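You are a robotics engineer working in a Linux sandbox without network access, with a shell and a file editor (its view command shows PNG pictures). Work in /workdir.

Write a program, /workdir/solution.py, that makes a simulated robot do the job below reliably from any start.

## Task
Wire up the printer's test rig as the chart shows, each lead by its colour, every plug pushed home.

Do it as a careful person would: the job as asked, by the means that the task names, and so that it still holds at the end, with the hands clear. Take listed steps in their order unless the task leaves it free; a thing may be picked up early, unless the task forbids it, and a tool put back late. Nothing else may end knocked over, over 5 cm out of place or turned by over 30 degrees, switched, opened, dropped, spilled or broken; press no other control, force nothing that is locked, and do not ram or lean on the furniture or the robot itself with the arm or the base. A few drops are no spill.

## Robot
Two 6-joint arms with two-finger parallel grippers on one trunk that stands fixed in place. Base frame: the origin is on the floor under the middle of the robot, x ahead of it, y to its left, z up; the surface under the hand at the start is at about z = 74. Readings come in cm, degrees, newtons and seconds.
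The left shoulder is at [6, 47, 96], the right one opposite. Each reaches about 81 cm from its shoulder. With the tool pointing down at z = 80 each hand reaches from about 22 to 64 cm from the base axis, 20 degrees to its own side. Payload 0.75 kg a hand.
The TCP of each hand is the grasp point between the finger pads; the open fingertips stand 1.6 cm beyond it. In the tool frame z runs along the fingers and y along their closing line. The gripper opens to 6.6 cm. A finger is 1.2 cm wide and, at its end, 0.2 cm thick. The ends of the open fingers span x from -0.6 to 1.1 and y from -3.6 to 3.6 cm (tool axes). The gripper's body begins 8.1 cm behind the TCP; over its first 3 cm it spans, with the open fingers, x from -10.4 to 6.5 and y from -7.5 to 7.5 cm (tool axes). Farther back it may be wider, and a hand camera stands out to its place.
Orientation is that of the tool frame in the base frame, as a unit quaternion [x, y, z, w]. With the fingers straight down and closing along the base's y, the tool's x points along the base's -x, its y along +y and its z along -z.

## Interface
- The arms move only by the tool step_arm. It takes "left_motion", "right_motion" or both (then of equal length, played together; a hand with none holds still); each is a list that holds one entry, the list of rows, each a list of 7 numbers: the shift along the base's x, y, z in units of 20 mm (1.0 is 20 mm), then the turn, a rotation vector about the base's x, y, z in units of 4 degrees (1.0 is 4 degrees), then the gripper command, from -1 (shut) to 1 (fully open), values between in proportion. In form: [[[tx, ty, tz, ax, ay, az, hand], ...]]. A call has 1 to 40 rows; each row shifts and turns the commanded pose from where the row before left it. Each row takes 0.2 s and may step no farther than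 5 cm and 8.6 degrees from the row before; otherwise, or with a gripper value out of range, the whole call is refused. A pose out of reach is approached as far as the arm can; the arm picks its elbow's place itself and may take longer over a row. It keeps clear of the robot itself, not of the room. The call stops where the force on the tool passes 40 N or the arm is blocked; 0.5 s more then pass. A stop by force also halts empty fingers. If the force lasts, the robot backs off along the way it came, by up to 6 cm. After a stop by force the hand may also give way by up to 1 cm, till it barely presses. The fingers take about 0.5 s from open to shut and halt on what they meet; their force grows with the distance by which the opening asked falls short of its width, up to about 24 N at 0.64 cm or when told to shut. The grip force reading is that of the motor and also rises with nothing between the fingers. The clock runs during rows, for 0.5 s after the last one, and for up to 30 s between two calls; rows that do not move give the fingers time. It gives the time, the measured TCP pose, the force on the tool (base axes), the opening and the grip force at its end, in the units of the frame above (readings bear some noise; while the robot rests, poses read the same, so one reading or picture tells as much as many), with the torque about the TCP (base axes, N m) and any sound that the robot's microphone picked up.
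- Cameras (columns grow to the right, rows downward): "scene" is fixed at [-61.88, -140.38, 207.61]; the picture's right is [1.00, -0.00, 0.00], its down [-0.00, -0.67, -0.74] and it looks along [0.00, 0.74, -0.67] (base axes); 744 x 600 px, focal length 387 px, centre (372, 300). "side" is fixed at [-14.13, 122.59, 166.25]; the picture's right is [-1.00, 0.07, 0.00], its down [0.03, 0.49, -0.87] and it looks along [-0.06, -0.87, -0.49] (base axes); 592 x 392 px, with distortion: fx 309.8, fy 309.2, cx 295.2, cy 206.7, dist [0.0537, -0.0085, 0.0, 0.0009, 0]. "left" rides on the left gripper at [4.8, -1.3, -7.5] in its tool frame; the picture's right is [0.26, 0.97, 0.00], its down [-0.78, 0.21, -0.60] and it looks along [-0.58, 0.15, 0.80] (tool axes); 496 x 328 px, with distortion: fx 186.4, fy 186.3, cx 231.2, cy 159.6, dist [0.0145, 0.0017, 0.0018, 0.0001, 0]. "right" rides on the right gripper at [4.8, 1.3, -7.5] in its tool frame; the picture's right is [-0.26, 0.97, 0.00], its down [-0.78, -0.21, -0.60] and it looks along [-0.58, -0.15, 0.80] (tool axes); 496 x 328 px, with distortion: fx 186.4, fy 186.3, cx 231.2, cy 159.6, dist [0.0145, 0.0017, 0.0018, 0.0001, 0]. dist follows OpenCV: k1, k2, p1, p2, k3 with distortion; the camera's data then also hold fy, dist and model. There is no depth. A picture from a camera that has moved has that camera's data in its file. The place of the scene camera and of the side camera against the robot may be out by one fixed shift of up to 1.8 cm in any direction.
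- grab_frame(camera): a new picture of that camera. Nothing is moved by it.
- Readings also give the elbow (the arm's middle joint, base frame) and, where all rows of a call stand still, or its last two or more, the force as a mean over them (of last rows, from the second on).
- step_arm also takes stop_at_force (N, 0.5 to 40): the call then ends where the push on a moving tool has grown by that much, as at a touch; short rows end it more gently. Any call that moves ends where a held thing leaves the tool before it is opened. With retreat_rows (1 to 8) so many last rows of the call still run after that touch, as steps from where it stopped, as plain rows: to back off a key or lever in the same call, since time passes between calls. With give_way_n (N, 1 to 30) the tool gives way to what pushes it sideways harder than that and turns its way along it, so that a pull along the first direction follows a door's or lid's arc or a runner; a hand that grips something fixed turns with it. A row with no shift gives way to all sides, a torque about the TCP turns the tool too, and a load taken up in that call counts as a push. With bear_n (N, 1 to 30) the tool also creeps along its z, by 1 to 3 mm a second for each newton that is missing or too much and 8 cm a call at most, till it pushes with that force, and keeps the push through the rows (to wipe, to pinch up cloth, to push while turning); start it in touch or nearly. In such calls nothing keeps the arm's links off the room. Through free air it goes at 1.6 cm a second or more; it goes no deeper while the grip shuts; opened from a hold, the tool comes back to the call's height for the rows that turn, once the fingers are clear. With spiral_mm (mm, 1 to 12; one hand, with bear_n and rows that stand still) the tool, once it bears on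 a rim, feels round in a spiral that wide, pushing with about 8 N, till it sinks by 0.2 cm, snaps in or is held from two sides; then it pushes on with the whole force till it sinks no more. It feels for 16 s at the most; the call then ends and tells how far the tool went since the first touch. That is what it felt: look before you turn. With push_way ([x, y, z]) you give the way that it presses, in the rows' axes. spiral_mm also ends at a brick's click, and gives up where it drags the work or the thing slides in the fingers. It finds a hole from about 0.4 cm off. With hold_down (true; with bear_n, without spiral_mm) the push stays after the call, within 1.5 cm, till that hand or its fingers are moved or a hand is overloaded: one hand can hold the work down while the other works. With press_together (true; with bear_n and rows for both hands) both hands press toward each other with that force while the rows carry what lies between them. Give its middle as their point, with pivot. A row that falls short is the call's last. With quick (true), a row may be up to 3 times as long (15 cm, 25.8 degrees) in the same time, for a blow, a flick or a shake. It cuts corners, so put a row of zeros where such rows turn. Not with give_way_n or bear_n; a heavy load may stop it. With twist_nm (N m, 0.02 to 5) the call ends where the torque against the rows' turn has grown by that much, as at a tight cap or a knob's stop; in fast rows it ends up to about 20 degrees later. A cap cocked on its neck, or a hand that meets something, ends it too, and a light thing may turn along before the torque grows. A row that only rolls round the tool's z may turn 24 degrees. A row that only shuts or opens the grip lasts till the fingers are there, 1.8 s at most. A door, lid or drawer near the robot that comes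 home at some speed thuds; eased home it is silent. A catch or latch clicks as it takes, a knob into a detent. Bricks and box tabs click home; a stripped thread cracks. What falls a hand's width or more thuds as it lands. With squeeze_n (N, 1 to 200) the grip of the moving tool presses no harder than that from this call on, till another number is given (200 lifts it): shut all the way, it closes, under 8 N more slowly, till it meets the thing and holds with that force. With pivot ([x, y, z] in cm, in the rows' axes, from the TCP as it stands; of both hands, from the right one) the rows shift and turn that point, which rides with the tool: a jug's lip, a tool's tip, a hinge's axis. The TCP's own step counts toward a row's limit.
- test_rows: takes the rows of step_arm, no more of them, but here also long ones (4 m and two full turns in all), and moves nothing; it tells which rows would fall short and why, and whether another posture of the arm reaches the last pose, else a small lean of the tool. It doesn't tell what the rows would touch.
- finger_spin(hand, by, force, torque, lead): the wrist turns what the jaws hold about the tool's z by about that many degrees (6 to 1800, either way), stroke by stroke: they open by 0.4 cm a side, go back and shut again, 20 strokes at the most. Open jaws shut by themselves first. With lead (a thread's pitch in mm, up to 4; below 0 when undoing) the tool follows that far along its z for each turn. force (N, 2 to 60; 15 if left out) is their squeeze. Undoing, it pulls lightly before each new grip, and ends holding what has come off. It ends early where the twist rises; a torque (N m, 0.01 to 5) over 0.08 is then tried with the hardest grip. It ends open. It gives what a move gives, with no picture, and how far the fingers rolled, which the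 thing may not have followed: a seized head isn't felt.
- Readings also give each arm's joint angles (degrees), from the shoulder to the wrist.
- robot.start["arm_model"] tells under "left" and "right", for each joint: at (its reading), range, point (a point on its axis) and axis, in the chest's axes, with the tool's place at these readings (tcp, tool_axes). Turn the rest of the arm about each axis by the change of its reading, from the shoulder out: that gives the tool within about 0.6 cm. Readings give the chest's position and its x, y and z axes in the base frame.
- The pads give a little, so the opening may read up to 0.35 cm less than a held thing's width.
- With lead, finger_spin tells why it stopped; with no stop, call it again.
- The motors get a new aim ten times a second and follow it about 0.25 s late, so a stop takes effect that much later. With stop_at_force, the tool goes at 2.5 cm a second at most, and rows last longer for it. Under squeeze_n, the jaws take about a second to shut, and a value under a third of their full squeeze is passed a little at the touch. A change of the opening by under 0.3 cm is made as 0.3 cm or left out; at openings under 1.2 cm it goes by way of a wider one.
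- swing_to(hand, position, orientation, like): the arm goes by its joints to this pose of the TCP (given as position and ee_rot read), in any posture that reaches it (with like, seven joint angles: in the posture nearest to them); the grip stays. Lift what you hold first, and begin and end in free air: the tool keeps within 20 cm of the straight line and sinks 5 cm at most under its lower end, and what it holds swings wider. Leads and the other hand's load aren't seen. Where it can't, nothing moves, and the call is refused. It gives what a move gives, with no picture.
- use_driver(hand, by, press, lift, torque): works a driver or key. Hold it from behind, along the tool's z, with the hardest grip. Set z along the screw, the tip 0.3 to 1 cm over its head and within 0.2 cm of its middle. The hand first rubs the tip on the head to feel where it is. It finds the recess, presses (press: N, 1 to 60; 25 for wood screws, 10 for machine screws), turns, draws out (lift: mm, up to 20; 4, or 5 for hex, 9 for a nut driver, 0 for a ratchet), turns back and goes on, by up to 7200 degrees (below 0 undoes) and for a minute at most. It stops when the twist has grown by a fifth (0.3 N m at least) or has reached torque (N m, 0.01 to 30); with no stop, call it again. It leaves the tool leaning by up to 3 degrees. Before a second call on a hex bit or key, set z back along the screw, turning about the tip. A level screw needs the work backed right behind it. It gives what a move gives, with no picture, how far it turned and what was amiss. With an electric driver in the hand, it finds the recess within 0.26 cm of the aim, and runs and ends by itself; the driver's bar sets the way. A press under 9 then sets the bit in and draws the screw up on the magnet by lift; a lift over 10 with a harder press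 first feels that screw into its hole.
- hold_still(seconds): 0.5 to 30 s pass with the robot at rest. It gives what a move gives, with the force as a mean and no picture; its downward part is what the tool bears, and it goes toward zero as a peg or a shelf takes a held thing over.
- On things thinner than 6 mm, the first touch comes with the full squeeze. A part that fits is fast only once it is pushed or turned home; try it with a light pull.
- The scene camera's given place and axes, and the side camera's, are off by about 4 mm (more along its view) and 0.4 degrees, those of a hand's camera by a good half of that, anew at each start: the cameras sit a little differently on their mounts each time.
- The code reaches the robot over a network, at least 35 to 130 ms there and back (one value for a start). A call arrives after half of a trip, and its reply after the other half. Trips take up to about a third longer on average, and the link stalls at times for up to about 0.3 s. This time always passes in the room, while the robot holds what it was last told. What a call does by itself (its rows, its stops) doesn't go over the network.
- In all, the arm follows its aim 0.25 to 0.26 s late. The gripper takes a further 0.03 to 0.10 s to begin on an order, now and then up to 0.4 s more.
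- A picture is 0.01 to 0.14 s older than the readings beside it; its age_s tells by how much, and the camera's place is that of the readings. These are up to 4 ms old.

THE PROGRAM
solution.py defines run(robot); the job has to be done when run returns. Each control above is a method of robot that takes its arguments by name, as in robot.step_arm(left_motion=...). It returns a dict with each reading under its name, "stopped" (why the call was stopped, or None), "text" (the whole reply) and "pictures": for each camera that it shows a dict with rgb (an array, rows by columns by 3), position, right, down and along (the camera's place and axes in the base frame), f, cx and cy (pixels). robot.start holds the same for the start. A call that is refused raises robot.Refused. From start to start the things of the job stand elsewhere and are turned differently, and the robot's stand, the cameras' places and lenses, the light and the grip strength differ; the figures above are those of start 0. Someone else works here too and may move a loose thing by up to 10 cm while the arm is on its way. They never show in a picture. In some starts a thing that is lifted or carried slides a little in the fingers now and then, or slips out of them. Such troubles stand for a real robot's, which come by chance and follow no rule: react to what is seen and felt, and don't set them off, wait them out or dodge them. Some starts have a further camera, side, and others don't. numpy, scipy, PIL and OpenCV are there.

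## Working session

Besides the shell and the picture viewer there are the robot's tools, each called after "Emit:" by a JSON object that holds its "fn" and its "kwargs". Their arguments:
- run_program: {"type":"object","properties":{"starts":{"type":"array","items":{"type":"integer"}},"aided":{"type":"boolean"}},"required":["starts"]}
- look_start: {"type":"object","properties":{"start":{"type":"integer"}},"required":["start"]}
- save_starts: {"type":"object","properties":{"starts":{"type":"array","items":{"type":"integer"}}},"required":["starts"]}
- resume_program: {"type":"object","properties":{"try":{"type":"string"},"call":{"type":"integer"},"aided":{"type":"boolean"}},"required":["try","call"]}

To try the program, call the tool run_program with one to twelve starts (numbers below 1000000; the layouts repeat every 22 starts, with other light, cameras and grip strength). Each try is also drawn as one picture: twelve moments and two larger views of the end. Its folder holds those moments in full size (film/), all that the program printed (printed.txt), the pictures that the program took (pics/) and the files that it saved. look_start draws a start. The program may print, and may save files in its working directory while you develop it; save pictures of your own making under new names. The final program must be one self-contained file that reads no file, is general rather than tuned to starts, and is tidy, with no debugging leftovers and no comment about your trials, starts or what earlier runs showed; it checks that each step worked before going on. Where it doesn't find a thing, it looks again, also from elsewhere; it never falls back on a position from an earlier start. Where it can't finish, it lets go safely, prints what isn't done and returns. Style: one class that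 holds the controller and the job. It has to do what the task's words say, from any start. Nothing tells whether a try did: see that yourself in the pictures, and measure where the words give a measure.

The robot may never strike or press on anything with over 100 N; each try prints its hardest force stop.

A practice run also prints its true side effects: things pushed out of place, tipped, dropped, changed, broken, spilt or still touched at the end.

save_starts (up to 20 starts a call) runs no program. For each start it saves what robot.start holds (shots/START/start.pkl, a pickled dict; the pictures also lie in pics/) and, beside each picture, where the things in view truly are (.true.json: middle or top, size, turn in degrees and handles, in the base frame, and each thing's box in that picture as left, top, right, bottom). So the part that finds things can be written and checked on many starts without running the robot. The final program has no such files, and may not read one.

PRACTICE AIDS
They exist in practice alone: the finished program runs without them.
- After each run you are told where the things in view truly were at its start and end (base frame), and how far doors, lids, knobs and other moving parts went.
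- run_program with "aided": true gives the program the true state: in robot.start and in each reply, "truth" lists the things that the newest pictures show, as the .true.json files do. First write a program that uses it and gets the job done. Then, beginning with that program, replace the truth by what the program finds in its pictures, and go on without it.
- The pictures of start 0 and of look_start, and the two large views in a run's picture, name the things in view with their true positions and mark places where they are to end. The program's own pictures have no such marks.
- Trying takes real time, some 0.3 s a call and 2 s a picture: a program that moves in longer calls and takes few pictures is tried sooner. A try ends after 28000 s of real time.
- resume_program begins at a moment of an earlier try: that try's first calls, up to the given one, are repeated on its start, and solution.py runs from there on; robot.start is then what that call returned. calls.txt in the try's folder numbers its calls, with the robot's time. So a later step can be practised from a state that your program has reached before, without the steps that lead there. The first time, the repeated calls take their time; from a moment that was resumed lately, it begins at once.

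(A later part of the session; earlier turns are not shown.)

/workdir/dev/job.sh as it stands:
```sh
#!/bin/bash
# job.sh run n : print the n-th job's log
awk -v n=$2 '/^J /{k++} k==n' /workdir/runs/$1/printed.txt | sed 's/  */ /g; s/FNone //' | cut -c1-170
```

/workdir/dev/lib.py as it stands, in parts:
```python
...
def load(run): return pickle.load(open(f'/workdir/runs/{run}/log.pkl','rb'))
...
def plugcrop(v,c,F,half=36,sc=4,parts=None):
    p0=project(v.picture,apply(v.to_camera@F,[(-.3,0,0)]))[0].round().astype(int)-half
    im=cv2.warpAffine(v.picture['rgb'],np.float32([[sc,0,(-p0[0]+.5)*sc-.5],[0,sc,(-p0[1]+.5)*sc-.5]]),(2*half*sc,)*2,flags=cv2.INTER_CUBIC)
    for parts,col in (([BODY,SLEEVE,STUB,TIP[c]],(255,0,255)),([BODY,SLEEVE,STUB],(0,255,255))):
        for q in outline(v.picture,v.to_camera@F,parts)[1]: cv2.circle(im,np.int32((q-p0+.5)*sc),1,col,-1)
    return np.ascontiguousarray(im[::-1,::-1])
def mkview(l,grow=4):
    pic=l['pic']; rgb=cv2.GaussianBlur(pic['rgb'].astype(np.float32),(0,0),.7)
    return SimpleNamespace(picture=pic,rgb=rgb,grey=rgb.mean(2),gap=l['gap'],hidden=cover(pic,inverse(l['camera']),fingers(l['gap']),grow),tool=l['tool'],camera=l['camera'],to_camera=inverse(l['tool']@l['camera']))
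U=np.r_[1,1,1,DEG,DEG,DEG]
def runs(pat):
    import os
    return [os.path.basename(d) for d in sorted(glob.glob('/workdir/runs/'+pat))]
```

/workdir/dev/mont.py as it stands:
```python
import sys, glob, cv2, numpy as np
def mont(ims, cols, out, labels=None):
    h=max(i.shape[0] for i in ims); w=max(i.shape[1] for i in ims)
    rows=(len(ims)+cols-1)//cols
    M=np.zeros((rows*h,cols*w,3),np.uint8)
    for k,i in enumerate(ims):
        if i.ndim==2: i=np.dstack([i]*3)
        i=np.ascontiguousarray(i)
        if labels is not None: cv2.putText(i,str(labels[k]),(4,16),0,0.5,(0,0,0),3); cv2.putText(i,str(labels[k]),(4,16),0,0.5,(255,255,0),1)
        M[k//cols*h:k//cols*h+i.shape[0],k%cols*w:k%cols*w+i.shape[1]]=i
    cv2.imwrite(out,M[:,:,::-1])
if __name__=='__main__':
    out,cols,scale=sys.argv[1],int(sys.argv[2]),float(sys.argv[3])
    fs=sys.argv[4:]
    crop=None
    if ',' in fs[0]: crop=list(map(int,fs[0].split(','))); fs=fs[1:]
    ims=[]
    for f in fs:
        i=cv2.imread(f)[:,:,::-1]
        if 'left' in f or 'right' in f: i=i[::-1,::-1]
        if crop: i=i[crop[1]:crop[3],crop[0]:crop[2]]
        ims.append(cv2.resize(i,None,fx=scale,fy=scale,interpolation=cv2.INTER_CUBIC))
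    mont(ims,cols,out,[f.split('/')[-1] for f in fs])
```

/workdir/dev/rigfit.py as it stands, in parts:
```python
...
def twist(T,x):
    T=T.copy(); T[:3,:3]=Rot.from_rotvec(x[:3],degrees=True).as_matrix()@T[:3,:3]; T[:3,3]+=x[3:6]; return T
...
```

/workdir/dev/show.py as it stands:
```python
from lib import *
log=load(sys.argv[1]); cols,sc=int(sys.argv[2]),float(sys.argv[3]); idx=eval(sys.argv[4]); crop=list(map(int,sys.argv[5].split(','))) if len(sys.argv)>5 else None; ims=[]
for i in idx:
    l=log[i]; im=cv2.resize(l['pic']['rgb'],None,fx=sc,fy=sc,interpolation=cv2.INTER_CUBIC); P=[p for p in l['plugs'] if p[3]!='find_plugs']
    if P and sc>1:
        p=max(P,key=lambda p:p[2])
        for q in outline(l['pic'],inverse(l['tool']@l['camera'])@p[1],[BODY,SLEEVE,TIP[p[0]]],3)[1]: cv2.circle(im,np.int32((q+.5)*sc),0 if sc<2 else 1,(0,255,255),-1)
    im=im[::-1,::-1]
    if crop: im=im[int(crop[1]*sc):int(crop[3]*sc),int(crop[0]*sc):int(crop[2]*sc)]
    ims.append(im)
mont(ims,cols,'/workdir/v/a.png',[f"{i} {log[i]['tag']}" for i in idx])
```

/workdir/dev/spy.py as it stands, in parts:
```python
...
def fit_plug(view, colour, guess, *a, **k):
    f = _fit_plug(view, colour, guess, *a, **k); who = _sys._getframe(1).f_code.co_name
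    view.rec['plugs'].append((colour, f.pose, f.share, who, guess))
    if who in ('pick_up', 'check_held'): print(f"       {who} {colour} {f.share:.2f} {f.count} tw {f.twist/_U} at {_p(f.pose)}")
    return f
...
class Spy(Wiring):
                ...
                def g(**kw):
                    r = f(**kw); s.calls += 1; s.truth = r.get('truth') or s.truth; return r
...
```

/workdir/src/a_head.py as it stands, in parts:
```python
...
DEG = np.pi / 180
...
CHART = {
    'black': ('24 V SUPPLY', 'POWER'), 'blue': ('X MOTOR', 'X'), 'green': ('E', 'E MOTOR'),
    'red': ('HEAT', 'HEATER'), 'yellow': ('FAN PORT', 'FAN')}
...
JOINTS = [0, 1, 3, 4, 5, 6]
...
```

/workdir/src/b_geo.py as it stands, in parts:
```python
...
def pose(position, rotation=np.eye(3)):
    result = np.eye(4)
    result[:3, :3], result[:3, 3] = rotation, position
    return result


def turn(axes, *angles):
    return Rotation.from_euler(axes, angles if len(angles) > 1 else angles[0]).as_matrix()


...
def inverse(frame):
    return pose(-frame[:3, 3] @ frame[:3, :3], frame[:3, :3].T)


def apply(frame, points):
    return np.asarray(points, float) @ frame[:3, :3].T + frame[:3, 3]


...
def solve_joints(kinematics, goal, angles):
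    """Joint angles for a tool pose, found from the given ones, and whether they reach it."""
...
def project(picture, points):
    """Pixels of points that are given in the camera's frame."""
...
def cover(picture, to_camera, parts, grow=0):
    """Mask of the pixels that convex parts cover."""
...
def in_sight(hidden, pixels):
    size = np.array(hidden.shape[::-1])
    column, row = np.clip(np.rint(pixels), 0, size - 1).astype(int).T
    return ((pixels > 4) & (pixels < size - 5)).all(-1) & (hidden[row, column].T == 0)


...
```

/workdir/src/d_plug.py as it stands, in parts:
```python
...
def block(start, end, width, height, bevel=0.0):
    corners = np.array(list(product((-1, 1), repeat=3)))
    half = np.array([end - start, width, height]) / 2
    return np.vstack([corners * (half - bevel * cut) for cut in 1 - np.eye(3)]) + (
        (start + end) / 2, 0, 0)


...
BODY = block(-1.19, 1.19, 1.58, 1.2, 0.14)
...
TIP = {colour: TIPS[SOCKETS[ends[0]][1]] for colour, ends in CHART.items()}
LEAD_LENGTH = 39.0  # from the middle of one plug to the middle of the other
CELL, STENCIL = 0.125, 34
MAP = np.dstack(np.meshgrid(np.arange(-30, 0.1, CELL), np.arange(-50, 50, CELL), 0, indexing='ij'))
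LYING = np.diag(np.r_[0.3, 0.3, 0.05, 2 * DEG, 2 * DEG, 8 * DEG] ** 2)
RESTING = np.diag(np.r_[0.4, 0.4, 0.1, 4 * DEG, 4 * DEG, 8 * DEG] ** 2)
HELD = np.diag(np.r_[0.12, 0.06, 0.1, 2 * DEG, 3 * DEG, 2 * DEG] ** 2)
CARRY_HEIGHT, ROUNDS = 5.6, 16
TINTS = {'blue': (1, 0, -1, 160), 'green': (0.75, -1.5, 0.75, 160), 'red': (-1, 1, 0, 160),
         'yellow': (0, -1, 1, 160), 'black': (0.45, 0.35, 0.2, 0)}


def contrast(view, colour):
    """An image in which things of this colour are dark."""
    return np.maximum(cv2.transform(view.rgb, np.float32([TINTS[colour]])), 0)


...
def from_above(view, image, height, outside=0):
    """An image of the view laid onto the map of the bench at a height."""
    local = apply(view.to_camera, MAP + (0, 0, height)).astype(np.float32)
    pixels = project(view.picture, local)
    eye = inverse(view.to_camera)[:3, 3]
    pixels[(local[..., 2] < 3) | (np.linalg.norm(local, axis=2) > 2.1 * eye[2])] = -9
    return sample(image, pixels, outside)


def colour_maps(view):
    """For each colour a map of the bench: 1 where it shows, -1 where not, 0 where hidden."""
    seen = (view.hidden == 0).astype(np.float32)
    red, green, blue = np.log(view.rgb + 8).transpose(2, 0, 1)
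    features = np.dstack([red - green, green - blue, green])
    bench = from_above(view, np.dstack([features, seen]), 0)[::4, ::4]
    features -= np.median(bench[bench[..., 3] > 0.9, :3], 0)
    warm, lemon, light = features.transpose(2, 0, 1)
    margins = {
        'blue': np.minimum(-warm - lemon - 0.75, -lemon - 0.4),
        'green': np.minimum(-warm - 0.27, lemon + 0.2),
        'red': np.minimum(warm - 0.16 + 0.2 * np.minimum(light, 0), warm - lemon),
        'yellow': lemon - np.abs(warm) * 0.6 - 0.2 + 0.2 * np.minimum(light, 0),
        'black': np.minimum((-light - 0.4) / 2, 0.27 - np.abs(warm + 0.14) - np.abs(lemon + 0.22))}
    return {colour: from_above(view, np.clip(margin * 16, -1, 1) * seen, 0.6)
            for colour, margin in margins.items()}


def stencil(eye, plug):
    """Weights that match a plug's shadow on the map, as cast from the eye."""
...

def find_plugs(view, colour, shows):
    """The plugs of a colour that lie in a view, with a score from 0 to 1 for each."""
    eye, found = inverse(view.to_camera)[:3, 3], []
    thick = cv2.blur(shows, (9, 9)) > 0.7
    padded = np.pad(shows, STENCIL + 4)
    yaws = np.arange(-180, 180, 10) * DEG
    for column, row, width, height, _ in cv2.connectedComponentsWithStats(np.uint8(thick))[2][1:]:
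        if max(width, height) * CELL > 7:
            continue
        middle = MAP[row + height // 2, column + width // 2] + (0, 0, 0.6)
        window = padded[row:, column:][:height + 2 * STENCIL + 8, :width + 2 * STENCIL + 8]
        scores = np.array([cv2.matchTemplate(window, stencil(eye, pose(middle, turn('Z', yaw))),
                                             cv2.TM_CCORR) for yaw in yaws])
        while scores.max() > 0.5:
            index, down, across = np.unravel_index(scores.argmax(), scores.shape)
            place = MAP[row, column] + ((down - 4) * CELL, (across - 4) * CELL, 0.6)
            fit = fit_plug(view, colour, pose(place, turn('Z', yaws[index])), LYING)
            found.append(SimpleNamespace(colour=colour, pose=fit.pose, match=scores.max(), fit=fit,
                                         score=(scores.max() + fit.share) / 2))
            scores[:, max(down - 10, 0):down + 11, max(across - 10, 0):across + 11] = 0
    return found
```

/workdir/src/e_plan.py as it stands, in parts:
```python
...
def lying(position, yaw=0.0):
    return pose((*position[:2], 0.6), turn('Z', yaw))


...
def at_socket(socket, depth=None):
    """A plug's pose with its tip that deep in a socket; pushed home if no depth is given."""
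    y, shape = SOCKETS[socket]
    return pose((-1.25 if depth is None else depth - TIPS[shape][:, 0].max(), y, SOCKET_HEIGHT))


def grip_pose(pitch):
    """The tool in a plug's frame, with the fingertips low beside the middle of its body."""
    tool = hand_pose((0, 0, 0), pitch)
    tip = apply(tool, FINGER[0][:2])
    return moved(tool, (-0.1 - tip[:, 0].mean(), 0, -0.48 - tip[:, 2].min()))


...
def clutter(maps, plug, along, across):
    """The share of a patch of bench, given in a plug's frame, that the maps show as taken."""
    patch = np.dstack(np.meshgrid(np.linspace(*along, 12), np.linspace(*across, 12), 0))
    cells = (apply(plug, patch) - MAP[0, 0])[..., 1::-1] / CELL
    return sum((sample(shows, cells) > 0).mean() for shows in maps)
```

View /workdir/runs/012_start5/film.png

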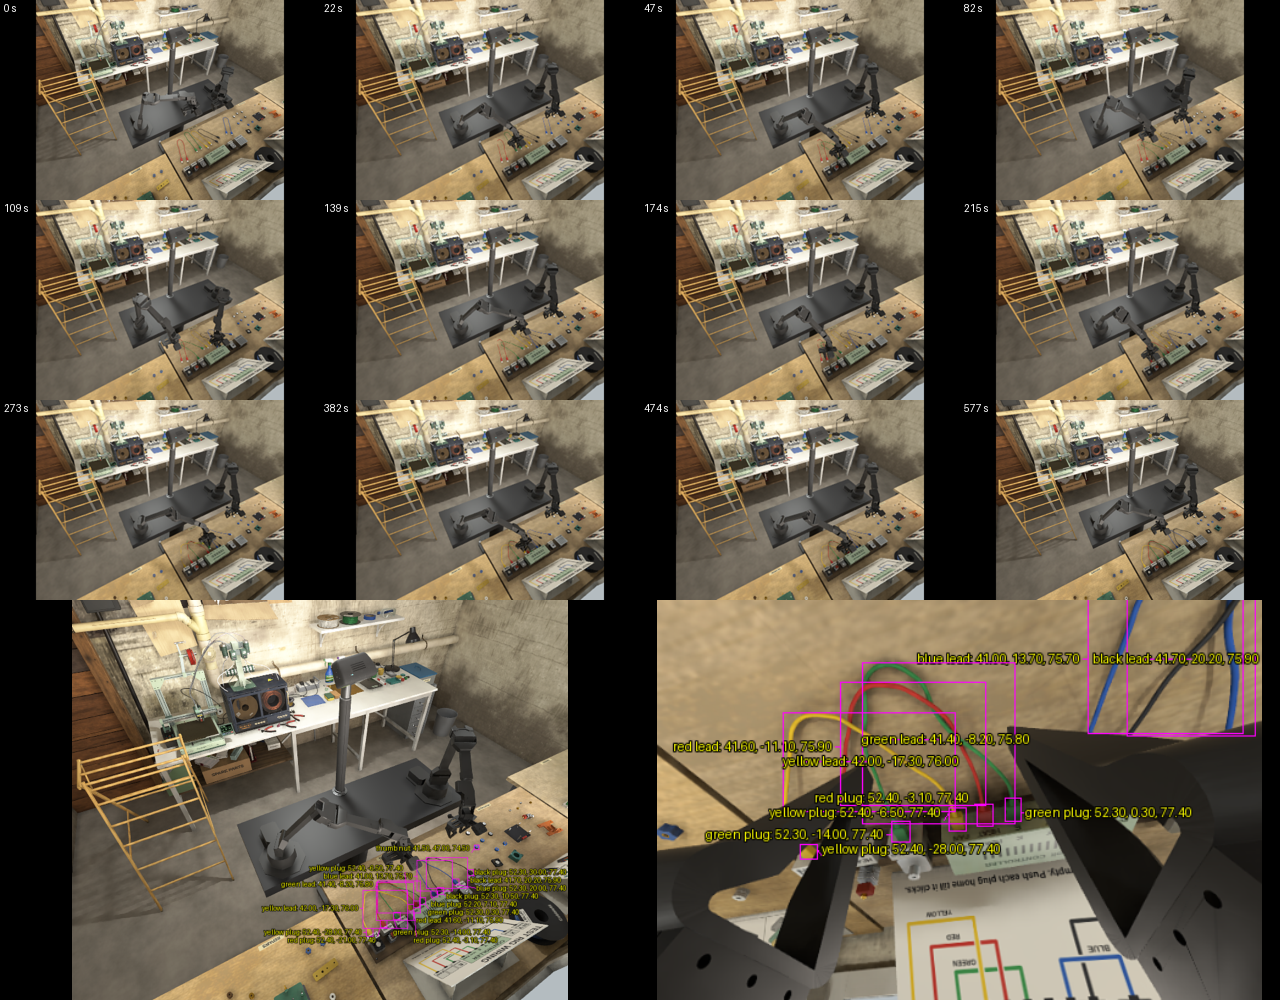

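```bash
cd /workdir/dev && cat t_reach.py; cat > t_reach2.py <<'E'
from lib import *
st=pickle.load(open('/workdir/runs/013_start7/start.pkl','rb')); ch=pose(st['chest position'],np.transpose(st['chest axes'])); m=st['arm_model']['left']; q0=np.radians(st['left_joint angles'])[JOINTS]
print(m['range']); print(np.array(m['point']).round(1).tolist(), m['tcp'])
def sol(T): q,ok=solve_joints(partial(forward,m),inverse(ch)@T,q0); return q/DEG,ok
for yaw in (-40,0,40):
  for p in (20,30,40,45):
    row=[]
    for x in (34,38,42,46,50):
        last=None
        for y in np.arange(12,-20,-.5):
            q,ok=sol(pose((x,y,74.6),turn('Z',yaw*DEG))@grip_pose(p*DEG))
            why='' if ok else 'n'
            if ok:
                if q[1]>66: why+='s'
                if not 12<q[2]<165: why+='e'
                if not 15<q[4]<115: why+='w'
                if abs(q[5])>168: why+='r'
            if why: break
            last=(y,q)
        row.append(f"x{x}: {last[0]:5.1f}{why:2s} {last[1][1:].round().astype(int)}" if last else 'none'+why)
    print(yaw,p,' '.join(row))
E
python3 t_reach2.py
```

```text
from lib import *
st=shot(0); m=st['arm_model']['left']; q0=np.radians(st['left_joint angles'])[JOINTS]
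def ik(x,y,z,p,yaw=0):
    q,ok=solve_joints(partial(forward,m),pose((x,y,z+74-96),turn('Z',yaw*DEG))@grip_pose(p*DEG),q0); return q/DEG if ok else None
f=lambda q:'      -     ' if q is None else f"{q[1]:3.0f}/{q[4]*np.cos(q[3]*DEG):3.0f}/{q[4]*np.sin(q[3]*DEG):3.0f} "
print('socket x=53: shoulder/in-plane/out'); P=(15,25,30,35,40,45,50)
for y in (12,7,5,2,0,-2,-4): print(f'{y:4}',*[f(ik(51.9,y,3.4,p)) for p in P], ik(51.9,y,3.4,40))
for x in (49,44,39,34):
    print('bench',x)
    for y in (10,5,0,-5,-10): print(f'{y:4}',*[f(ik(x,y,.6,p)) for p in P],'| yaw-30',f(ik(x,y,.6,35,-30)),'+30',f(ik(x,y,.6,35,30)))
print([shot(s)['chest position'] for s in range(6)],[shot(s)['arm_model']['left']['point'][1] for s in range(3)])
[[-175.0, 175.0], [-104.0, 70.0], [0.0, 0.0], [2.0, 178.0], [-175.0, 175.0], [-105.0, 126.0], [-175.0, 175.0]]
[[6.0, 47.0, -4.8], [6.0, 47.0, 0.0], [6.0, 47.0, 0.0], [7.6, 46.3, 30.5], [26.0, 38.7, 32.9], [35.2, 34.9, 34.1], [35.0, 35.0, 23.7]] [34.79, 35.05, 14.17]
-40 20 x34: -11.5s  [ 65  42 -11  56  32] x38: -10.0s  [66 40 -9 56 27] x42:  -7.5s  [65 42 -8 55 22] x46:  -5.0s  [65 41 -6 55 16] x50:  -1.5s  [65 42 -4 53 10]
-40 30 nonew nonew nonew nonew x50:  -5.5s  [65 44 -9 42 17]
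-40 40 x34: -16.5s  [ 66  48 -35  37  55] x38:  11.5w  [  32  122 -152   15  161] nonew nonew nonew
-40 45 noner noner nonew nonew nonew
0 20 x34:  -7.5s  [ 65  43 -20  67  76] x38:  -6.0s  [ 65  41 -20  66  72] x42:  -4.0s  [ 65  41 -19  65  67] x46:  -1.5s  [ 65  41 -18  63  63] x50:   1.5s  [ 65  41 -18  62  58]
0 30 x34:  -8.5s  [ 66  43 -32  65  85] x38:  -7.0s  [ 65  44 -32  63  81] x42:  -5.0s  [ 65  45 -31  60  78] x46:  -3.0s  [ 65  45 -30  58  73] x50:  -0.5s  [ 65  44 -29  56  68]
0 40 x34:  -8.5s  [ 65  48 -44  63  95] x38:  -7.5s  [ 66  47 -44  61  92] x42:  -6.0s  [ 66  47 -44  58  88] x46:  -4.0s  [ 66  48 -44  55  85] x50:  -1.5s  [ 65  49 -44  52  82]
0 45 x34:  -8.5s  [ 66  49 -50  64 100] x38:  -7.0s  [ 65  52 -51  60  98] x42:  -6.0s  [ 66  49 -51  58  95] x46:  -4.0s  [ 65  51 -52  54  92] x50:  -2.0s  [ 66  50 -52  51  89]
40 20 x34:  -2.5s  [ 66  40 -19  81 112] x38:  -0.5s  [ 65  41 -20  79 108] x42:   1.5s  [ 66  40 -20  78 104] x46:   4.5s  [ 65  42 -21  76  99] x50:   7.5s  [ 65  41 -21  74  95]
40 30 x34:  -0.5s  [ 65  45 -28  82 117] x38:   1.0s  [ 65  45 -29  81 113] x42:   3.0s  [ 65  45 -30  79 109] x46:   5.5s  [ 65  45 -31  76 106] x50:   8.0s  [ 66  43 -31  75 101]
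40 40 x34:   1.5s  [ 65  49 -37  85 122] x38:   2.5s  [ 66  47 -38  84 118] x42:   4.5s  [ 65  48 -39  81 115] x46:   6.5s  [ 66  47 -40  78 112] x50:   9.5s  [ 65  49 -42  75 109]
40 45 x34:   2.5s  [ 65  51 -41  86 124] x38:   4.0s  [ 65  52 -42  84 121] x42:   5.5s  [ 65  50 -44  81 118] x46:   7.5s  [ 66  50 -45  79 115] x50:  10.0s  [ 66  50 -47  76 112]
```

```bash
cd /workdir/dev && ./job.sh 013_start3 15 | cut -c1-150 | head -30; python3 show.py 013_start3 3 0.85 "[129,131,133,134,138,140,141,143,145]"
```

```text
J blue [-11.09 20.84] -> X cost 3.6 hind 0.38
 pick left pitch 20
 [129] pick_up l fit 0.98 43 [ 0.02 0.01 -0.01 0.04 -0.02 0.03]
 pick_up blue 1.00 57 tw [ 0. -0. 0. -0.35 0.93 0.04] at [-11.08 20.74 0.6 ] ypr [-3.2 1.7 -1.3]
 pick_up err [-0.28 -0.37 -0.1 ] [-0.1 0.1 -0.6] f [-4.3, 2.8, 2.6] g 2.98 
 [130] pick_up l fit 0.98 39 [ 0.02 -0. -0.02 0. 0.04 -0.03]
 pick_up blue 1.00 67 tw [-0.02 0.01 0.03 1.23 -0.48 0.06] at [-11.09 20.75 0.63] ypr [-3.1 1.3 -0.1]
 settle err [-0.16 0.05 -0.05] [-0.2 0.4 -0.1] f [1.0, -1.5, 3.6] g 2.38 
 settle err [-0.02 0.08 0.04] [0.1 0. 0.1] f [-5.0, 4.1, 3.8] g 2.38 
 gap 0.0 1.48
 carry err [ 0.48 0.2 -0.48] [ 0.5 -1.4 0.8] f [1.1, -1.2, 2.9] g 1.48 
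 plug_in err [ 0.11 0.02 -0.18] [ 0.2 -0.5 0.2] f [-6.8, 6.6, 2.4] g 1.48 tip [-1.58 0.03 -0.16]
 [131] check_held l fit 0.68 68 [-0.03 -0.03 0.02 0.26 -0.14 0.32]
 check_held blue 1.00 54 tw [-0.02 0.02 0.05 0.17 -1.25 -0.15] at [-3.73 5.13 3.29] ypr [ 0.3 -1.9 0.6]
 plug_in err [ 0. -0.01 -0.16] [-0.1 0.1 -0. ] f [-7.4, 6.8, 2.5] g 1.48 tip [-1.1 -0.01 -0.16]
 plug_in err [-0.04 -0.03 -0.06] [-0.2 0.2 0. ] f [-7.7, 6.5, 2.0] g 1.48 tip [-0.69 -0.04 -0.07]
 plug_in err [-0.02 -0.03 0.06] [ 0.2 0.1 -0. ] f [-10.2, 7.1, 2.6] g 1.48 tip [-0.32 -0.03 0.05]
 plug_in F2.0 err [-0.3 -0.01 0.03] [ 0.4 0.3 -0.2] f [-16.2, 10.3, 5.0] g 1.48 tip [ 0.15 -0.01 0.02]
 !! ['heard: snap']
 plug_in F10 err [0.01 0.1 0. ] [-0. -0.2 -0. ] f [-18.0, 4.7, 3.3] g 1.48 tip [0.87 0.1 0.01]
 plug_in F1.0 err [ 0.06 -0.04 0.01] [-0.1 -0.1 0.1] f [2.5, -4.7, -0.8] g 1.48 tip [0.93 0.05 0.03]
 gap 2.4 2.38
 let_go err [ 0.16 0.14 -0.18] [0.1 0.4 0.5] f [7.1, -6.1, -3.1] g 2.38 
 [132] survey l fit 0.55 80 [-0.01 0.03 0. 0.07 0.07 0.03]
S [137] call 396 t 421 blu(-9,26,48|87) yel(-10,5,37|87) yel(-13,-4,51|71)Traceback (most recent call last):
  File "/workdir/dev/show.py", line 4, in <module>
    l=log[i]; im=cv2.resize(l['pic']['rgb'],None,fx=sc,fy=sc,interpolation=cv2.INTER_CUBIC); P=[p for p in l['plugs'] if p[3]!='find_plugs']
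      ~~~^^^
IndexError: list index out of range
```

View /workdir/v/a.png

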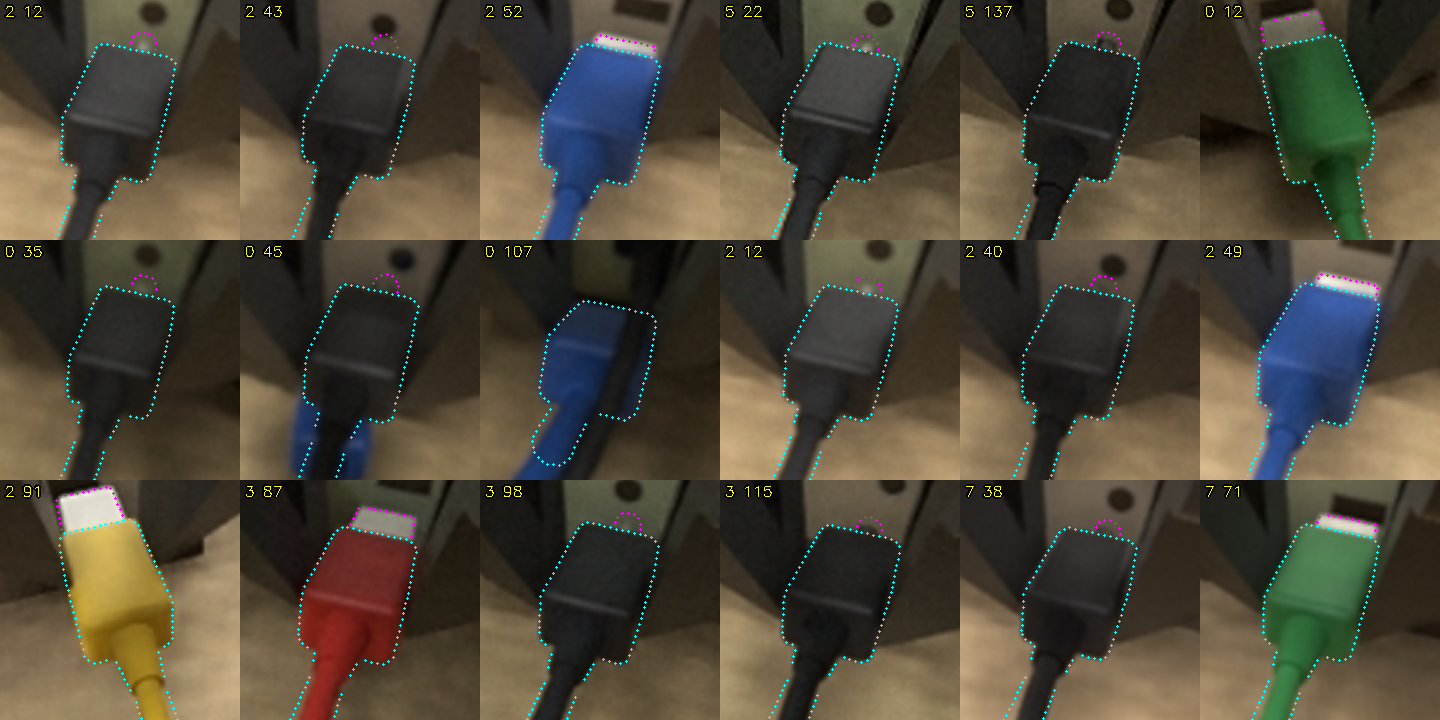

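```bash
cd /workdir/dev && python3 show.py 013_start3 3 0.85 "[129,131,133,134,138,140]"
```

```text
(no output)
```

View /workdir/v/a.png

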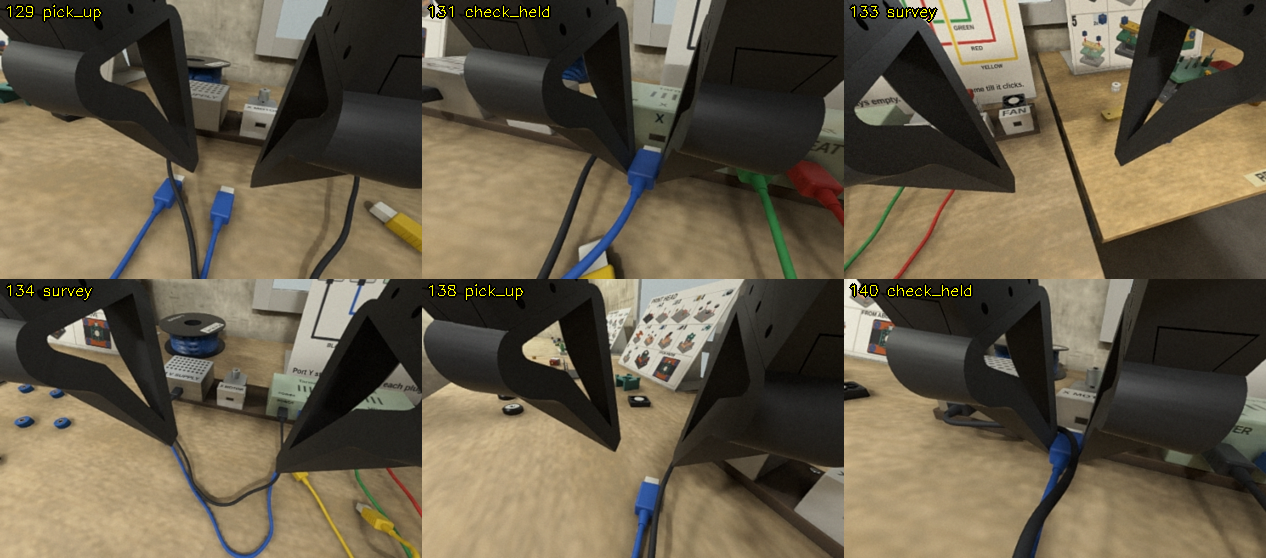

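```bash
cd /workdir/dev && cat > t_seat.py <<'E'
from lib import *
from collections import defaultdict
COL={s:c for c,e in CHART.items() for s in e}
SEAT=np.diag(np.r_[0.35,0.08,0.05,1*DEG,1*DEG,1*DEG]**2)
R=defaultdict(list)
for r in runs('01[23]_*'):
    L=load(r); S=[i for i,l in enumerate(L) if l['tag']=='survey']
    for k in range(0,len(S)-5,12):
        V=[mkview(L[i]) for i in S[k:k+6]]; seated=L[S[k]]['seated']
        for s,c in COL.items():
            F=at_socket(s); best=None; n=0
            for v in V:
                px=project(v.picture,apply(v.to_camera@F,BODY)); e=inverse(v.to_camera)[:3,3]
                if in_sight(v.hidden,px).mean()>.9:
                    d=abs(e[1]-F[1,3])
                    if best is None or d<best[0]: best=(d,v)
            if best is None: R[s,s in seated].append((np.nan,)*5); continue
            v=best[1]; f=fit_plug(v,c,F,SEAT,(3,2,2)); im=contrast(v,c)
            m=cover(v.picture,v.to_camera@F,[block(-.9,.9,1.1,.8)])>0
            R[s,s in seated].append((best[0],f.share,f.count,f.twist[0],np.median(im[m])))
for k in sorted(R):
    a=np.array(R[k]); print(k,len(a),'nan',np.isnan(a[:,0]).sum(),'min',np.nanmin(a,0),'med',np.nanmedian(a,0),'max',np.nanmax(a,0))
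E
time python3 t_seat.py
```

```text
('24 V SUPPLY', False) 22 nan 0 min [ 0.71  0.09  2.   -0.29 82.06] med [ 1.93  0.18  4.   -0.25 92.54] max [  4.58   0.23   5.    -0.22 110.61]
('24 V SUPPLY', True) 25 nan 0 min [ 0.62  0.13  3.   -0.23 28.73] med [ 2.    0.86 19.   -0.   49.07] max [ 4.55  0.95 20.    0.11 71.55]
('E', False) 30 nan 0 min [  0.33   0.     0.     0.   142.53] med [  2.96   0.     0.     0.   147.06] max [  4.29   0.     0.     0.   150.15]
('E', True) 17 nan 0 min [ 0.2   0.68 15.   -0.19 81.38] med [ 2.71  0.95 21.   -0.03 96.29] max [  3.89   1.    23.     0.05 121.89]
('E MOTOR', False) 6 nan 0 min [  2.19   0.     0.     0.   154.22] med [  4.82   0.     0.     0.   156.31] max [  5.69   0.     0.     0.   157.64]
('E MOTOR', True) 41 nan 0 min [ 1.95  0.36  8.   -0.11 71.91] med [ 4.98  1.   22.    0.01 99.55] max [  7.74   1.    25.     0.1  126.57]
('FAN', False) 36 nan 0 min [  0.57   0.     0.     0.   143.17] med [  3.33   0.     0.     0.   145.41] max [  7.26   0.     0.     0.   149.13]
('FAN', True) 11 nan 0 min [ 0.29  0.    0.   -0.04 41.17] med [ 0.58  0.95 19.    0.02 78.74] max [  3.25   1.    23.     0.22 142.2 ]
('FAN PORT', False) 38 nan 0 min [  0.01   0.     0.     0.   139.19] med [  0.24   0.     0.     0.   141.21] max [  3.02   0.     0.     0.   144.52]
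('FAN PORT', True) 9 nan 0 min [ 0.15  0.45 10.   -0.08 67.14] med [  2.75   0.55  12.     0.02 110.73] max [  2.91   1.    22.     0.07 115.78]
('HEAT', False) 31 nan 0 min [  0.38   0.     0.     0.   155.19] med [  3.29   0.     0.     0.   157.16] max [  4.07   0.     0.     0.   159.17]
('HEAT', True) 16 nan 0 min [ 0.43  0.68 15.   -0.13 74.97] med [ 3.16  0.95 21.   -0.03 84.19] max [  3.55   1.    24.     0.06 112.26]
('HEATER', False) 24 nan 0 min [  0.06   0.     0.     0.   147.73] med [  2.18   0.     0.     0.   150.58] max [  5.05   0.     0.     0.   152.17]
('HEATER', True) 23 nan 0 min [ 0.08  0.9  19.   -0.13 54.44] med [ 1.92  0.95 21.   -0.01 74.64] max [ 4.85  1.   22.    0.05 82.01]
('POWER', False) 19 nan 0 min [ 2.31  0.14  3.   -0.33 73.1 ] med [  4.62   0.18   4.    -0.26 104.58] max [  5.01   0.28   7.    -0.2  148.68]
('POWER', True) 28 nan 0 min [ 4.35  0.77 17.   -0.04 27.05] med [ 4.85  0.83 20.    0.06 46.75] max [ 5.29  0.95 21.    0.11 64.08]
('X', False) 30 nan 0 min [  1.01   0.     0.    -0.04 176.85] med [  3.97   0.     0.     0.   179.42] max [  7.     0.     0.     0.   186.49]
('X', True) 17 nan 0 min [ 0.95  0.9  19.   -0.22 59.91] med [ 3.91  0.95 21.    0.02 70.92] max [  4.09   1.    22.     0.06 105.32]
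('X MOTOR', False) 36 nan 0 min [  1.54   0.     0.    -0.02 176.87] med [  4.51   0.     0.     0.   184.63] max [  7.19   0.     0.     0.   189.1 ]
('X MOTOR', True) 11 nan 0 min [ 1.96  0.91 20.   -0.01 59.4 ] med [ 4.45  0.95 21.    0.08 64.93] max [ 4.66  1.   22.    0.11 78.91]
real	0m3.886s
user	0m3.804s
sys	0m0.248s
```

```bash
cd /workdir && cp -r src src_old && python3 - <<'E'
import re
p='/workdir/src/d_plug.py'; s=open(p).read()
a=s.index("LEAD_LENGTH = 39.0"); b=s.index("TINTS = {")
s=s[:a]+'''LEAD_LENGTH = 39.0  # from the middle of one plug to the middle of the other

# How far a plug may be from a guess at its pose, by where it is.
LYING = np.diag(np.r_[0.3, 0.3, 0.05, 2 * DEG, 2 * DEG, 8 * DEG] ** 2)
RESTING = np.diag(np.r_[0.4, 0.4, 0.1, 4 * DEG, 4 * DEG, 8 * DEG] ** 2)
TILTED = np.diag(np.r_[0.4, 0.4, 0.25, 15 * DEG, 15 * DEG, 10 * DEG] ** 2)
HELD = np.diag(np.r_[0.12, 0.06, 0.1, 2 * DEG, 3 * DEG, 2 * DEG] ** 2)
SLIPPED = np.diag(np.r_[0.5, 0.06, 0.4, 2 * DEG, 12 * DEG, 2 * DEG] ** 2)
SEATED = np.diag(np.r_[0.3, 0.08, 0.05, DEG, DEG, DEG] ** 2)

CELL, STENCIL = 0.125, 34  # the bench map's cell size, and a plug stencil's radius in cells
MAP = np.dstack(np.meshgrid(np.arange(-30, 0.1, CELL), np.arange(-50, 50, CELL), 0, indexing='ij'))
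'''+s[b:]
s=s.replace('''    eye = inverse(view.to_camera)[:3, 3]
    pixels[(local[..., 2] < 3) | (np.linalg.norm(local, axis=2) > 2.1 * eye[2])] = -9''','''    pixels[(local[..., 2] < 3) | (np.linalg.norm(local, axis=2) > 2.1 * view.eye[2])] = -9''')
s=s.replace('''    return {colour: from_above(view, np.clip(margin * 16, -1, 1) * seen, 0.6)
            for colour, margin in margins.items()}
''','''    maps = {colour: from_above(view, np.clip(margin * 16, -1, 1) * seen, 0.6)
            for colour, margin in margins.items()}
    maps['black'][MAP[..., 0] > -0.9] = 0  # the plank is dark too
    return maps


def foreign(maps, colour):
    return np.max([shows for other, shows in maps.items() if other != colour], 0)
''')
a=s.index("def find_plugs"); 
s=s[:a]+'''def find_plugs(view, colour, maps):
    """The plugs of a colour that lie in a view, with a score from 0 to 1 for each."""
    disc = cv2.getStructuringElement(cv2.MORPH_ELLIPSE, (9, 9))
    bridged = np.maximum(cv2.morphologyEx(maps[colour], cv2.MORPH_CLOSE, disc), 0)
    shows = np.where(cv2.dilate(foreign(maps, colour), None) > 0, bridged, maps[colour])
    thick = cv2.blur(shows, (9, 9)) > 0.7
    padded = np.pad(shows, STENCIL + 4)
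    yaws, found = np.arange(-180, 180, 10) * DEG, []
    for column, row, width, height, _ in cv2.connectedComponentsWithStats(np.uint8(thick))[2][1:]:
        if max(width, height) * CELL > 7:
            continue
        middle = MAP[row + height // 2, column + width // 2]
        window = padded[row:, column:][:height + 2 * STENCIL + 8, :width + 2 * STENCIL + 8]
        scores = np.array([cv2.matchTemplate(window, stencil(view.eye, lying(middle, yaw)),
                                             cv2.TM_CCORR) for yaw in yaws])
        while scores.max() > 0.45:
            index, down, across = np.unravel_index(scores.argmax(), scores.shape)
            place = MAP[row, column, :2] + np.array([down - 4, across - 4]) * CELL
            fit = fit_plug(view, colour, lying(place, yaws[index]), LYING)
            found.append(SimpleNamespace(colour=colour, pose=fit.pose,
                                         score=(scores.max() + fit.share) / 2))
            scores[:, max(down - 10, 0):down + 11, max(across - 10, 0):across + 11] = 0
    return found
'''
open(p,'w').write(s)
p='/workdir/dev/lib.py'; s=open(p).read()
s=s.replace("camera=l['camera'],to_camera=inverse(l['tool']@l['camera']))","camera=l['camera'],to_camera=inverse(l['tool']@l['camera']),eye=(l['tool']@l['camera'])[:3,3])")
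open(p,'w').write(s)
E
cd dev; cat > t_close.py <<'E'
from lib import *
ims=[];lab=[]
for r in runs('01[23]_*'):
    L=load(r); out=[]
    for i,l in enumerate(L):
        if l['tag']=='pick_up' and L[i-1]['tag']=='survey':
            v=mkview(l); M=colour_maps(v); at=apply(l['tool'],(0,0,1.6))
            C=[p for c in CHART for p in find_plugs(v,c,M) if np.linalg.norm(p.pose[:2,3]-at[:2])<1.6]
            if not C: out.append(f"{i}:none"); ims.append(cv2.resize(l['pic']['rgb'][::-1,::-1][150:330,170:350],(216,216))); lab.append(f"{r[-2:]} {i} none"); continue
            p=max(C,key=lambda p:p.score); f=fit_plug(v,p.colour,p.pose,RESTING); g=fit_plug(v,p.colour,p.pose,TILTED)
            h=3*clutter([foreign(M,p.colour)],f.pose,(-1.2,1.4),(-1.4,1.4)); o=sum(clutter([M[p.colour]],f.pose,(-.8,.6),a) for a in((1.3,1.6),(-1.6,-1.3)))
            if h+o>0.02 or f.share<.9 or len(C)>1:
                out.append(f"{i}:{p.colour[:3]} {[round(c.score,2) for c in C]} {f.share:.2f}/{g.share:.2f} h{h:.2f} o{o:.2f}")
                if not(r=='013_start2' and i>110 or r=='013_start0' and 75<i<100): ims.append(plugcrop(v,p.colour,f.pose,54,2)); lab.append(f"{r[-2:]} {i} h{h:.2f} o{o:.2f}")
    print(r,' | '.join(out).replace('np.float64',''))
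mont(ims[:30],6,'/workdir/v/a.png',lab)
E
time python3 t_close.py
```

```text
012_start2 10:bla [(0.88), (0.37)] 1.00/1.00 h0.00 o0.00 | 19:gre [(0.92), (0.33)] 1.00/1.00 h0.00 o0.00 | 28:blu [(0.86), (0.33)] 1.00/1.00 h0.00 o0.00 | 41:bla [(0.87), (0.34)] 0.93/0.93 h0.00 o0.00 | 50:blu [(0.85)] 1.00/1.00 h0.23 o0.00 | 64:blu [(0.84)] 1.00/1.00 h0.21 o0.00 | 73:gre [(0.87), (0.35)] 1.00/1.00 h0.00 o0.00 | 85:red [(0.93), (0.43)] 1.00/1.00 h0.00 o0.00 | 95:red [(0.85), (0.36)] 1.00/1.00 h0.00 o0.00 | 109:red [(0.91), (0.34)] 1.00/1.00 h0.00 o0.00 | 123:red [(0.91), (0.34)] 1.00/1.00 h0.00 o0.00 | 135:yel [(0.81)] 0.98/0.98 h0.00 o0.75 | 143:yel [(0.84)] 1.00/1.00 h0.00 o0.83 | 151:yel [(0.91), (0.34)] 1.00/1.00 h0.00 o0.00 | 165:yel [(0.75)] 0.88/0.88 h0.52 o0.00 | 174:yel [(0.9), (0.34)] 1.00/1.00 h0.00 o0.00
012_start5 10:gre [(0.91), (0.42)] 1.00/1.00 h0.00 o0.00 | 20:bla [(0.79), (0.36)] 0.68/0.81 h0.00 o0.00 | 29:blu [(0.83)] 1.00/1.00 h0.06 o0.00 | 42:gre [(0.9), (0.35)] 1.00/0.98 h0.00 o0.00 | 50:red [(0.93), (0.32)] 1.00/1.00 h0.00 o0.00 | 68:yel [(0.89), (0.37)] 1.00/1.00 h0.00 o0.00 | 77:gre [(0.89), (0.42)] 0.97/0.97 h0.00 o0.00 | 125:blu [(0.86)] 1.00/1.00 h0.21 o0.00 | 135:bla [(0.67)] 0.59/0.63 h0.00 o0.00
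013_start0 10:gre [(0.93), (0.4)] 1.00/1.00 h0.00 o0.00 | 24:gre [(0.88), (0.35)] 1.00/1.00 h0.00 o0.00 | 33:bla [(0.71)] 0.78/0.72 h0.00 o0.00 | 43:bla [(0.86), (0.47)] 0.98/0.97 h0.00 o0.00 | 52:yel [(0.81)] 0.98/0.98 h0.17 o0.00 | 105:blu [(0.74), (0.36)] 0.87/0.87 h0.48 o0.00 | 114:red [(0.81)] 0.86/0.84 h0.90 o0.00 | 123:red [(0.87), (0.34)] 1.00/1.00 h0.00 o0.00 | 140:none
013_start2 19:gre [(0.91), (0.33)] 1.00/1.00 h0.00 o0.00 | 28:blu [(0.86), (0.35)] 1.00/1.00 h0.00 o0.00 | 38:bla [(0.89), (0.36)] 0.98/0.98 h0.00 o0.00 | 47:blu [(0.85)] 1.00/1.00 h0.25 o0.00 | 57:gre [(0.91), (0.36)] 1.00/1.00 h0.00 o0.00 | 71:red [(0.93), (0.41)] 1.00/1.00 h0.00 o0.00 | 80:red [(0.88), (0.34)] 0.98/0.98 h0.00 o0.00 | 89:yel [(0.82)] 0.98/0.98 h0.00 o0.97 | 107:gre [(0.53)] 0.65/0.65 h1.02 o0.00 | 114:none | 121:gre [(0.53)] 0.61/0.63 h0.98 o0.00 | 128:none | 135:none | 142:gre [(0.55)] 0.65/0.65 h1.06 o0.00
013_start3 10:gre [(0.89), (0.33)] 1.00/0.98 h0.00 o0.00 | 28:red [(0.88), (0.34)] 0.98/0.98 h0.00 o0.00 | 36:red [(0.91), (0.35)] 1.00/1.00 h0.00 o0.00 | 45:red [(0.88)] 1.00/1.00 h0.04 o0.00 | 53:red [(0.86), (0.34)] 1.00/1.00 h0.00 o0.00 | 69:yel [(0.85), (0.33)] 0.98/1.00 h0.00 o0.00 | 85:red [(0.68)] 0.75/0.69 h0.48 o0.00 | 96:bla [(0.88), (0.34)] 1.00/1.00 h0.00 o0.00 | 105:yel [(0.67)] 0.80/0.86 h0.21 o0.00 | 122:none | 129:blu [(0.87), (0.37)] 1.00/1.00 h0.02 o0.00 | 138:blu [(0.69)] 0.78/0.82 h0.40 o0.00
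013_start7 10:gre [(0.91), (0.34)] 1.00/1.00 h0.00 o0.00 | 19:red [(0.92), (0.34)] 1.00/1.00 h0.00 o0.00 | 27:red [(0.91), (0.36)] 1.00/1.00 h0.00 o0.00 | 36:bla [(0.89), (0.35)] 1.00/1.00 h0.00 o0.00 | 45:red [(0.93), (0.34)] 1.00/1.00 h0.00 o0.00 | 61:red [(0.87), (0.34)] 1.00/1.00 h0.00 o0.00 | 92:yel [(0.88), (0.34)] 1.00/1.00 h0.00 o0.00 | 116:yel [(0.92), (0.34)] 1.00/1.00 h0.00 o0.00 | 132:red [(0.91), (0.36)] 1.00/1.00 h0.00 o0.00 | 140:red [(0.9), (0.35)] 1.00/1.00 h0.00 o0.00
real	0m18.848s
user	0m19.176s
sys	0m0.420s
```

View /workdir/v/a.png

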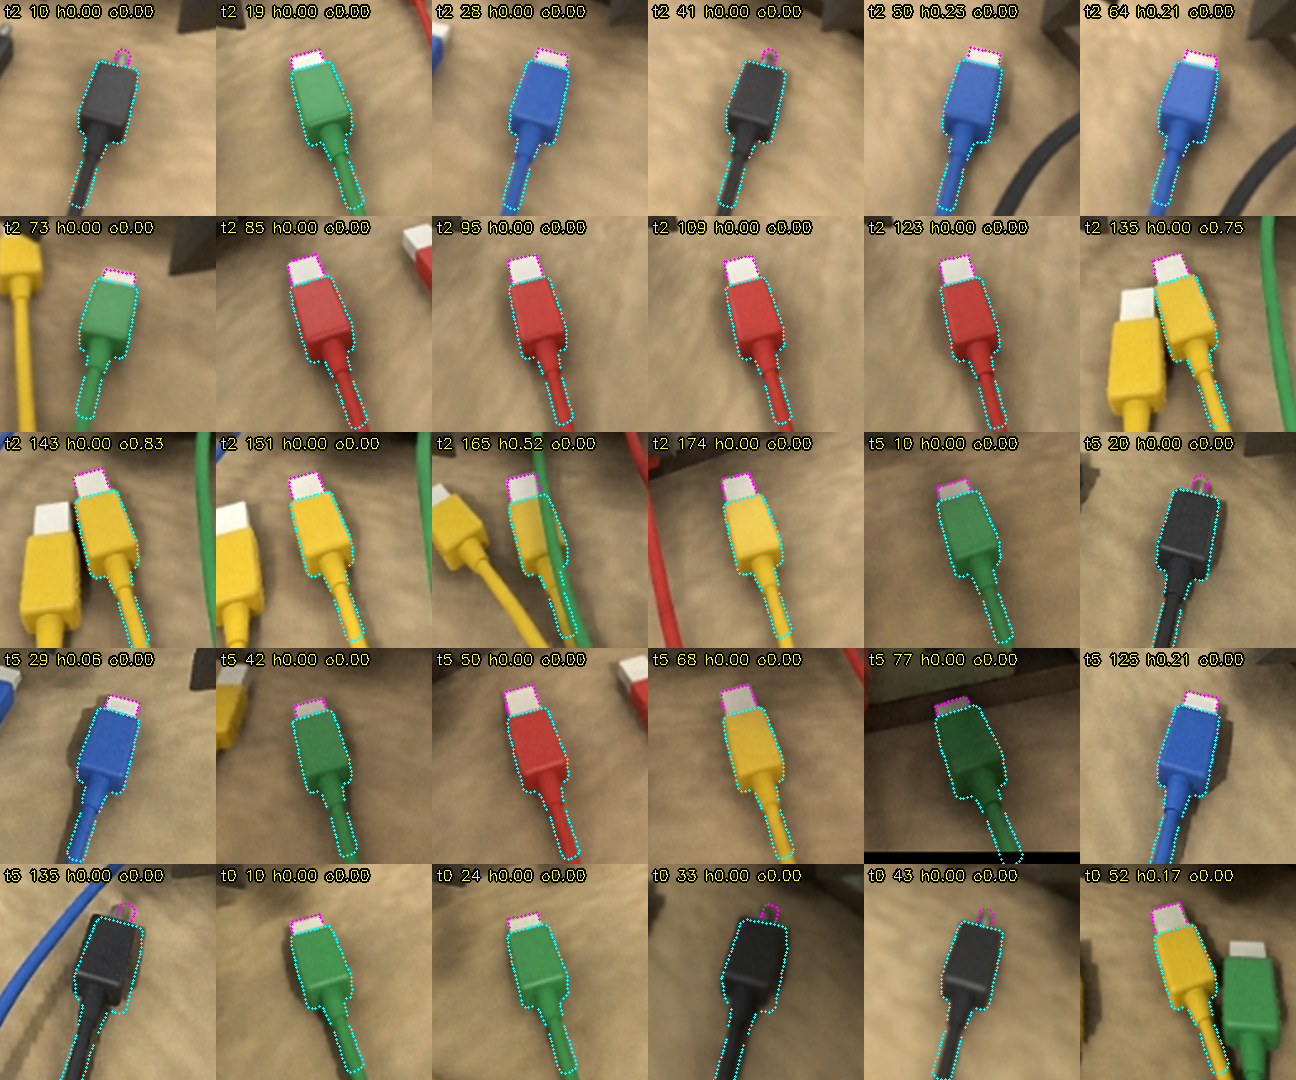

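```bash
cd /workdir && python3 - <<'E'
p='/workdir/src/d_plug.py'; s=open(p).read()
s=s.replace('''        'black': np.minimum((-light - 0.4) / 2, 0.27 - np.abs(warm + 0.14) - np.abs(lemon + 0.22))}''','''        'black': np.minimum((lemon - light - 0.22) / 2,
                            0.27 - np.abs(warm + 0.14) - np.abs(lemon + 0.22))}''')
s=s.replace('''    return np.max([shows for other, shows in maps.items() if other != colour], 0)
''','''    """A map of all the other leads, without the thin fringes of shadows."""
    others = np.max([shows for other, shows in maps.items() if other != colour], 0)
    return cv2.morphologyEx(others, cv2.MORPH_OPEN, cv2.getStructuringElement(cv2.MORPH_CROSS, (3, 3)))
''')
open(p,'w').write(s)
E
cd dev; sed -i 's/if h+o>0.02 or f.share<.9 or len(C)>1:/if h>0.02:/; s/{\[round(c.score,2) for c in C\]}/{p.score:.2f}/' t_close.py; python3 t_close.py
```

```text
012_start2 165:yel 0.75 0.88/0.88 h0.52 o0.00
012_start5 
013_start0 52:yel 0.81 0.98/0.98 h0.17 o0.00 | 105:blu 0.72 0.87/0.87 h0.10 o0.00 | 114:red 0.81 0.86/0.84 h0.90 o0.00 | 140:blu 0.52 0.52/0.45 h0.81 o0.44
013_start2 107:gre 0.53 0.65/0.65 h1.02 o0.00 | 114:none | 121:gre 0.53 0.61/0.63 h0.98 o0.00 | 128:none | 135:none | 142:gre 0.55 0.65/0.65 h1.06 o0.00
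013_start3 45:red 0.88 1.00/1.00 h0.04 o0.00 | 85:red 0.69 0.75/0.69 h0.48 o0.00 | 105:yel 0.67 0.80/0.86 h0.21 o0.00 | 122:none | 138:blu 0.71 0.78/0.82 h0.40 o0.00
013_start7 
```

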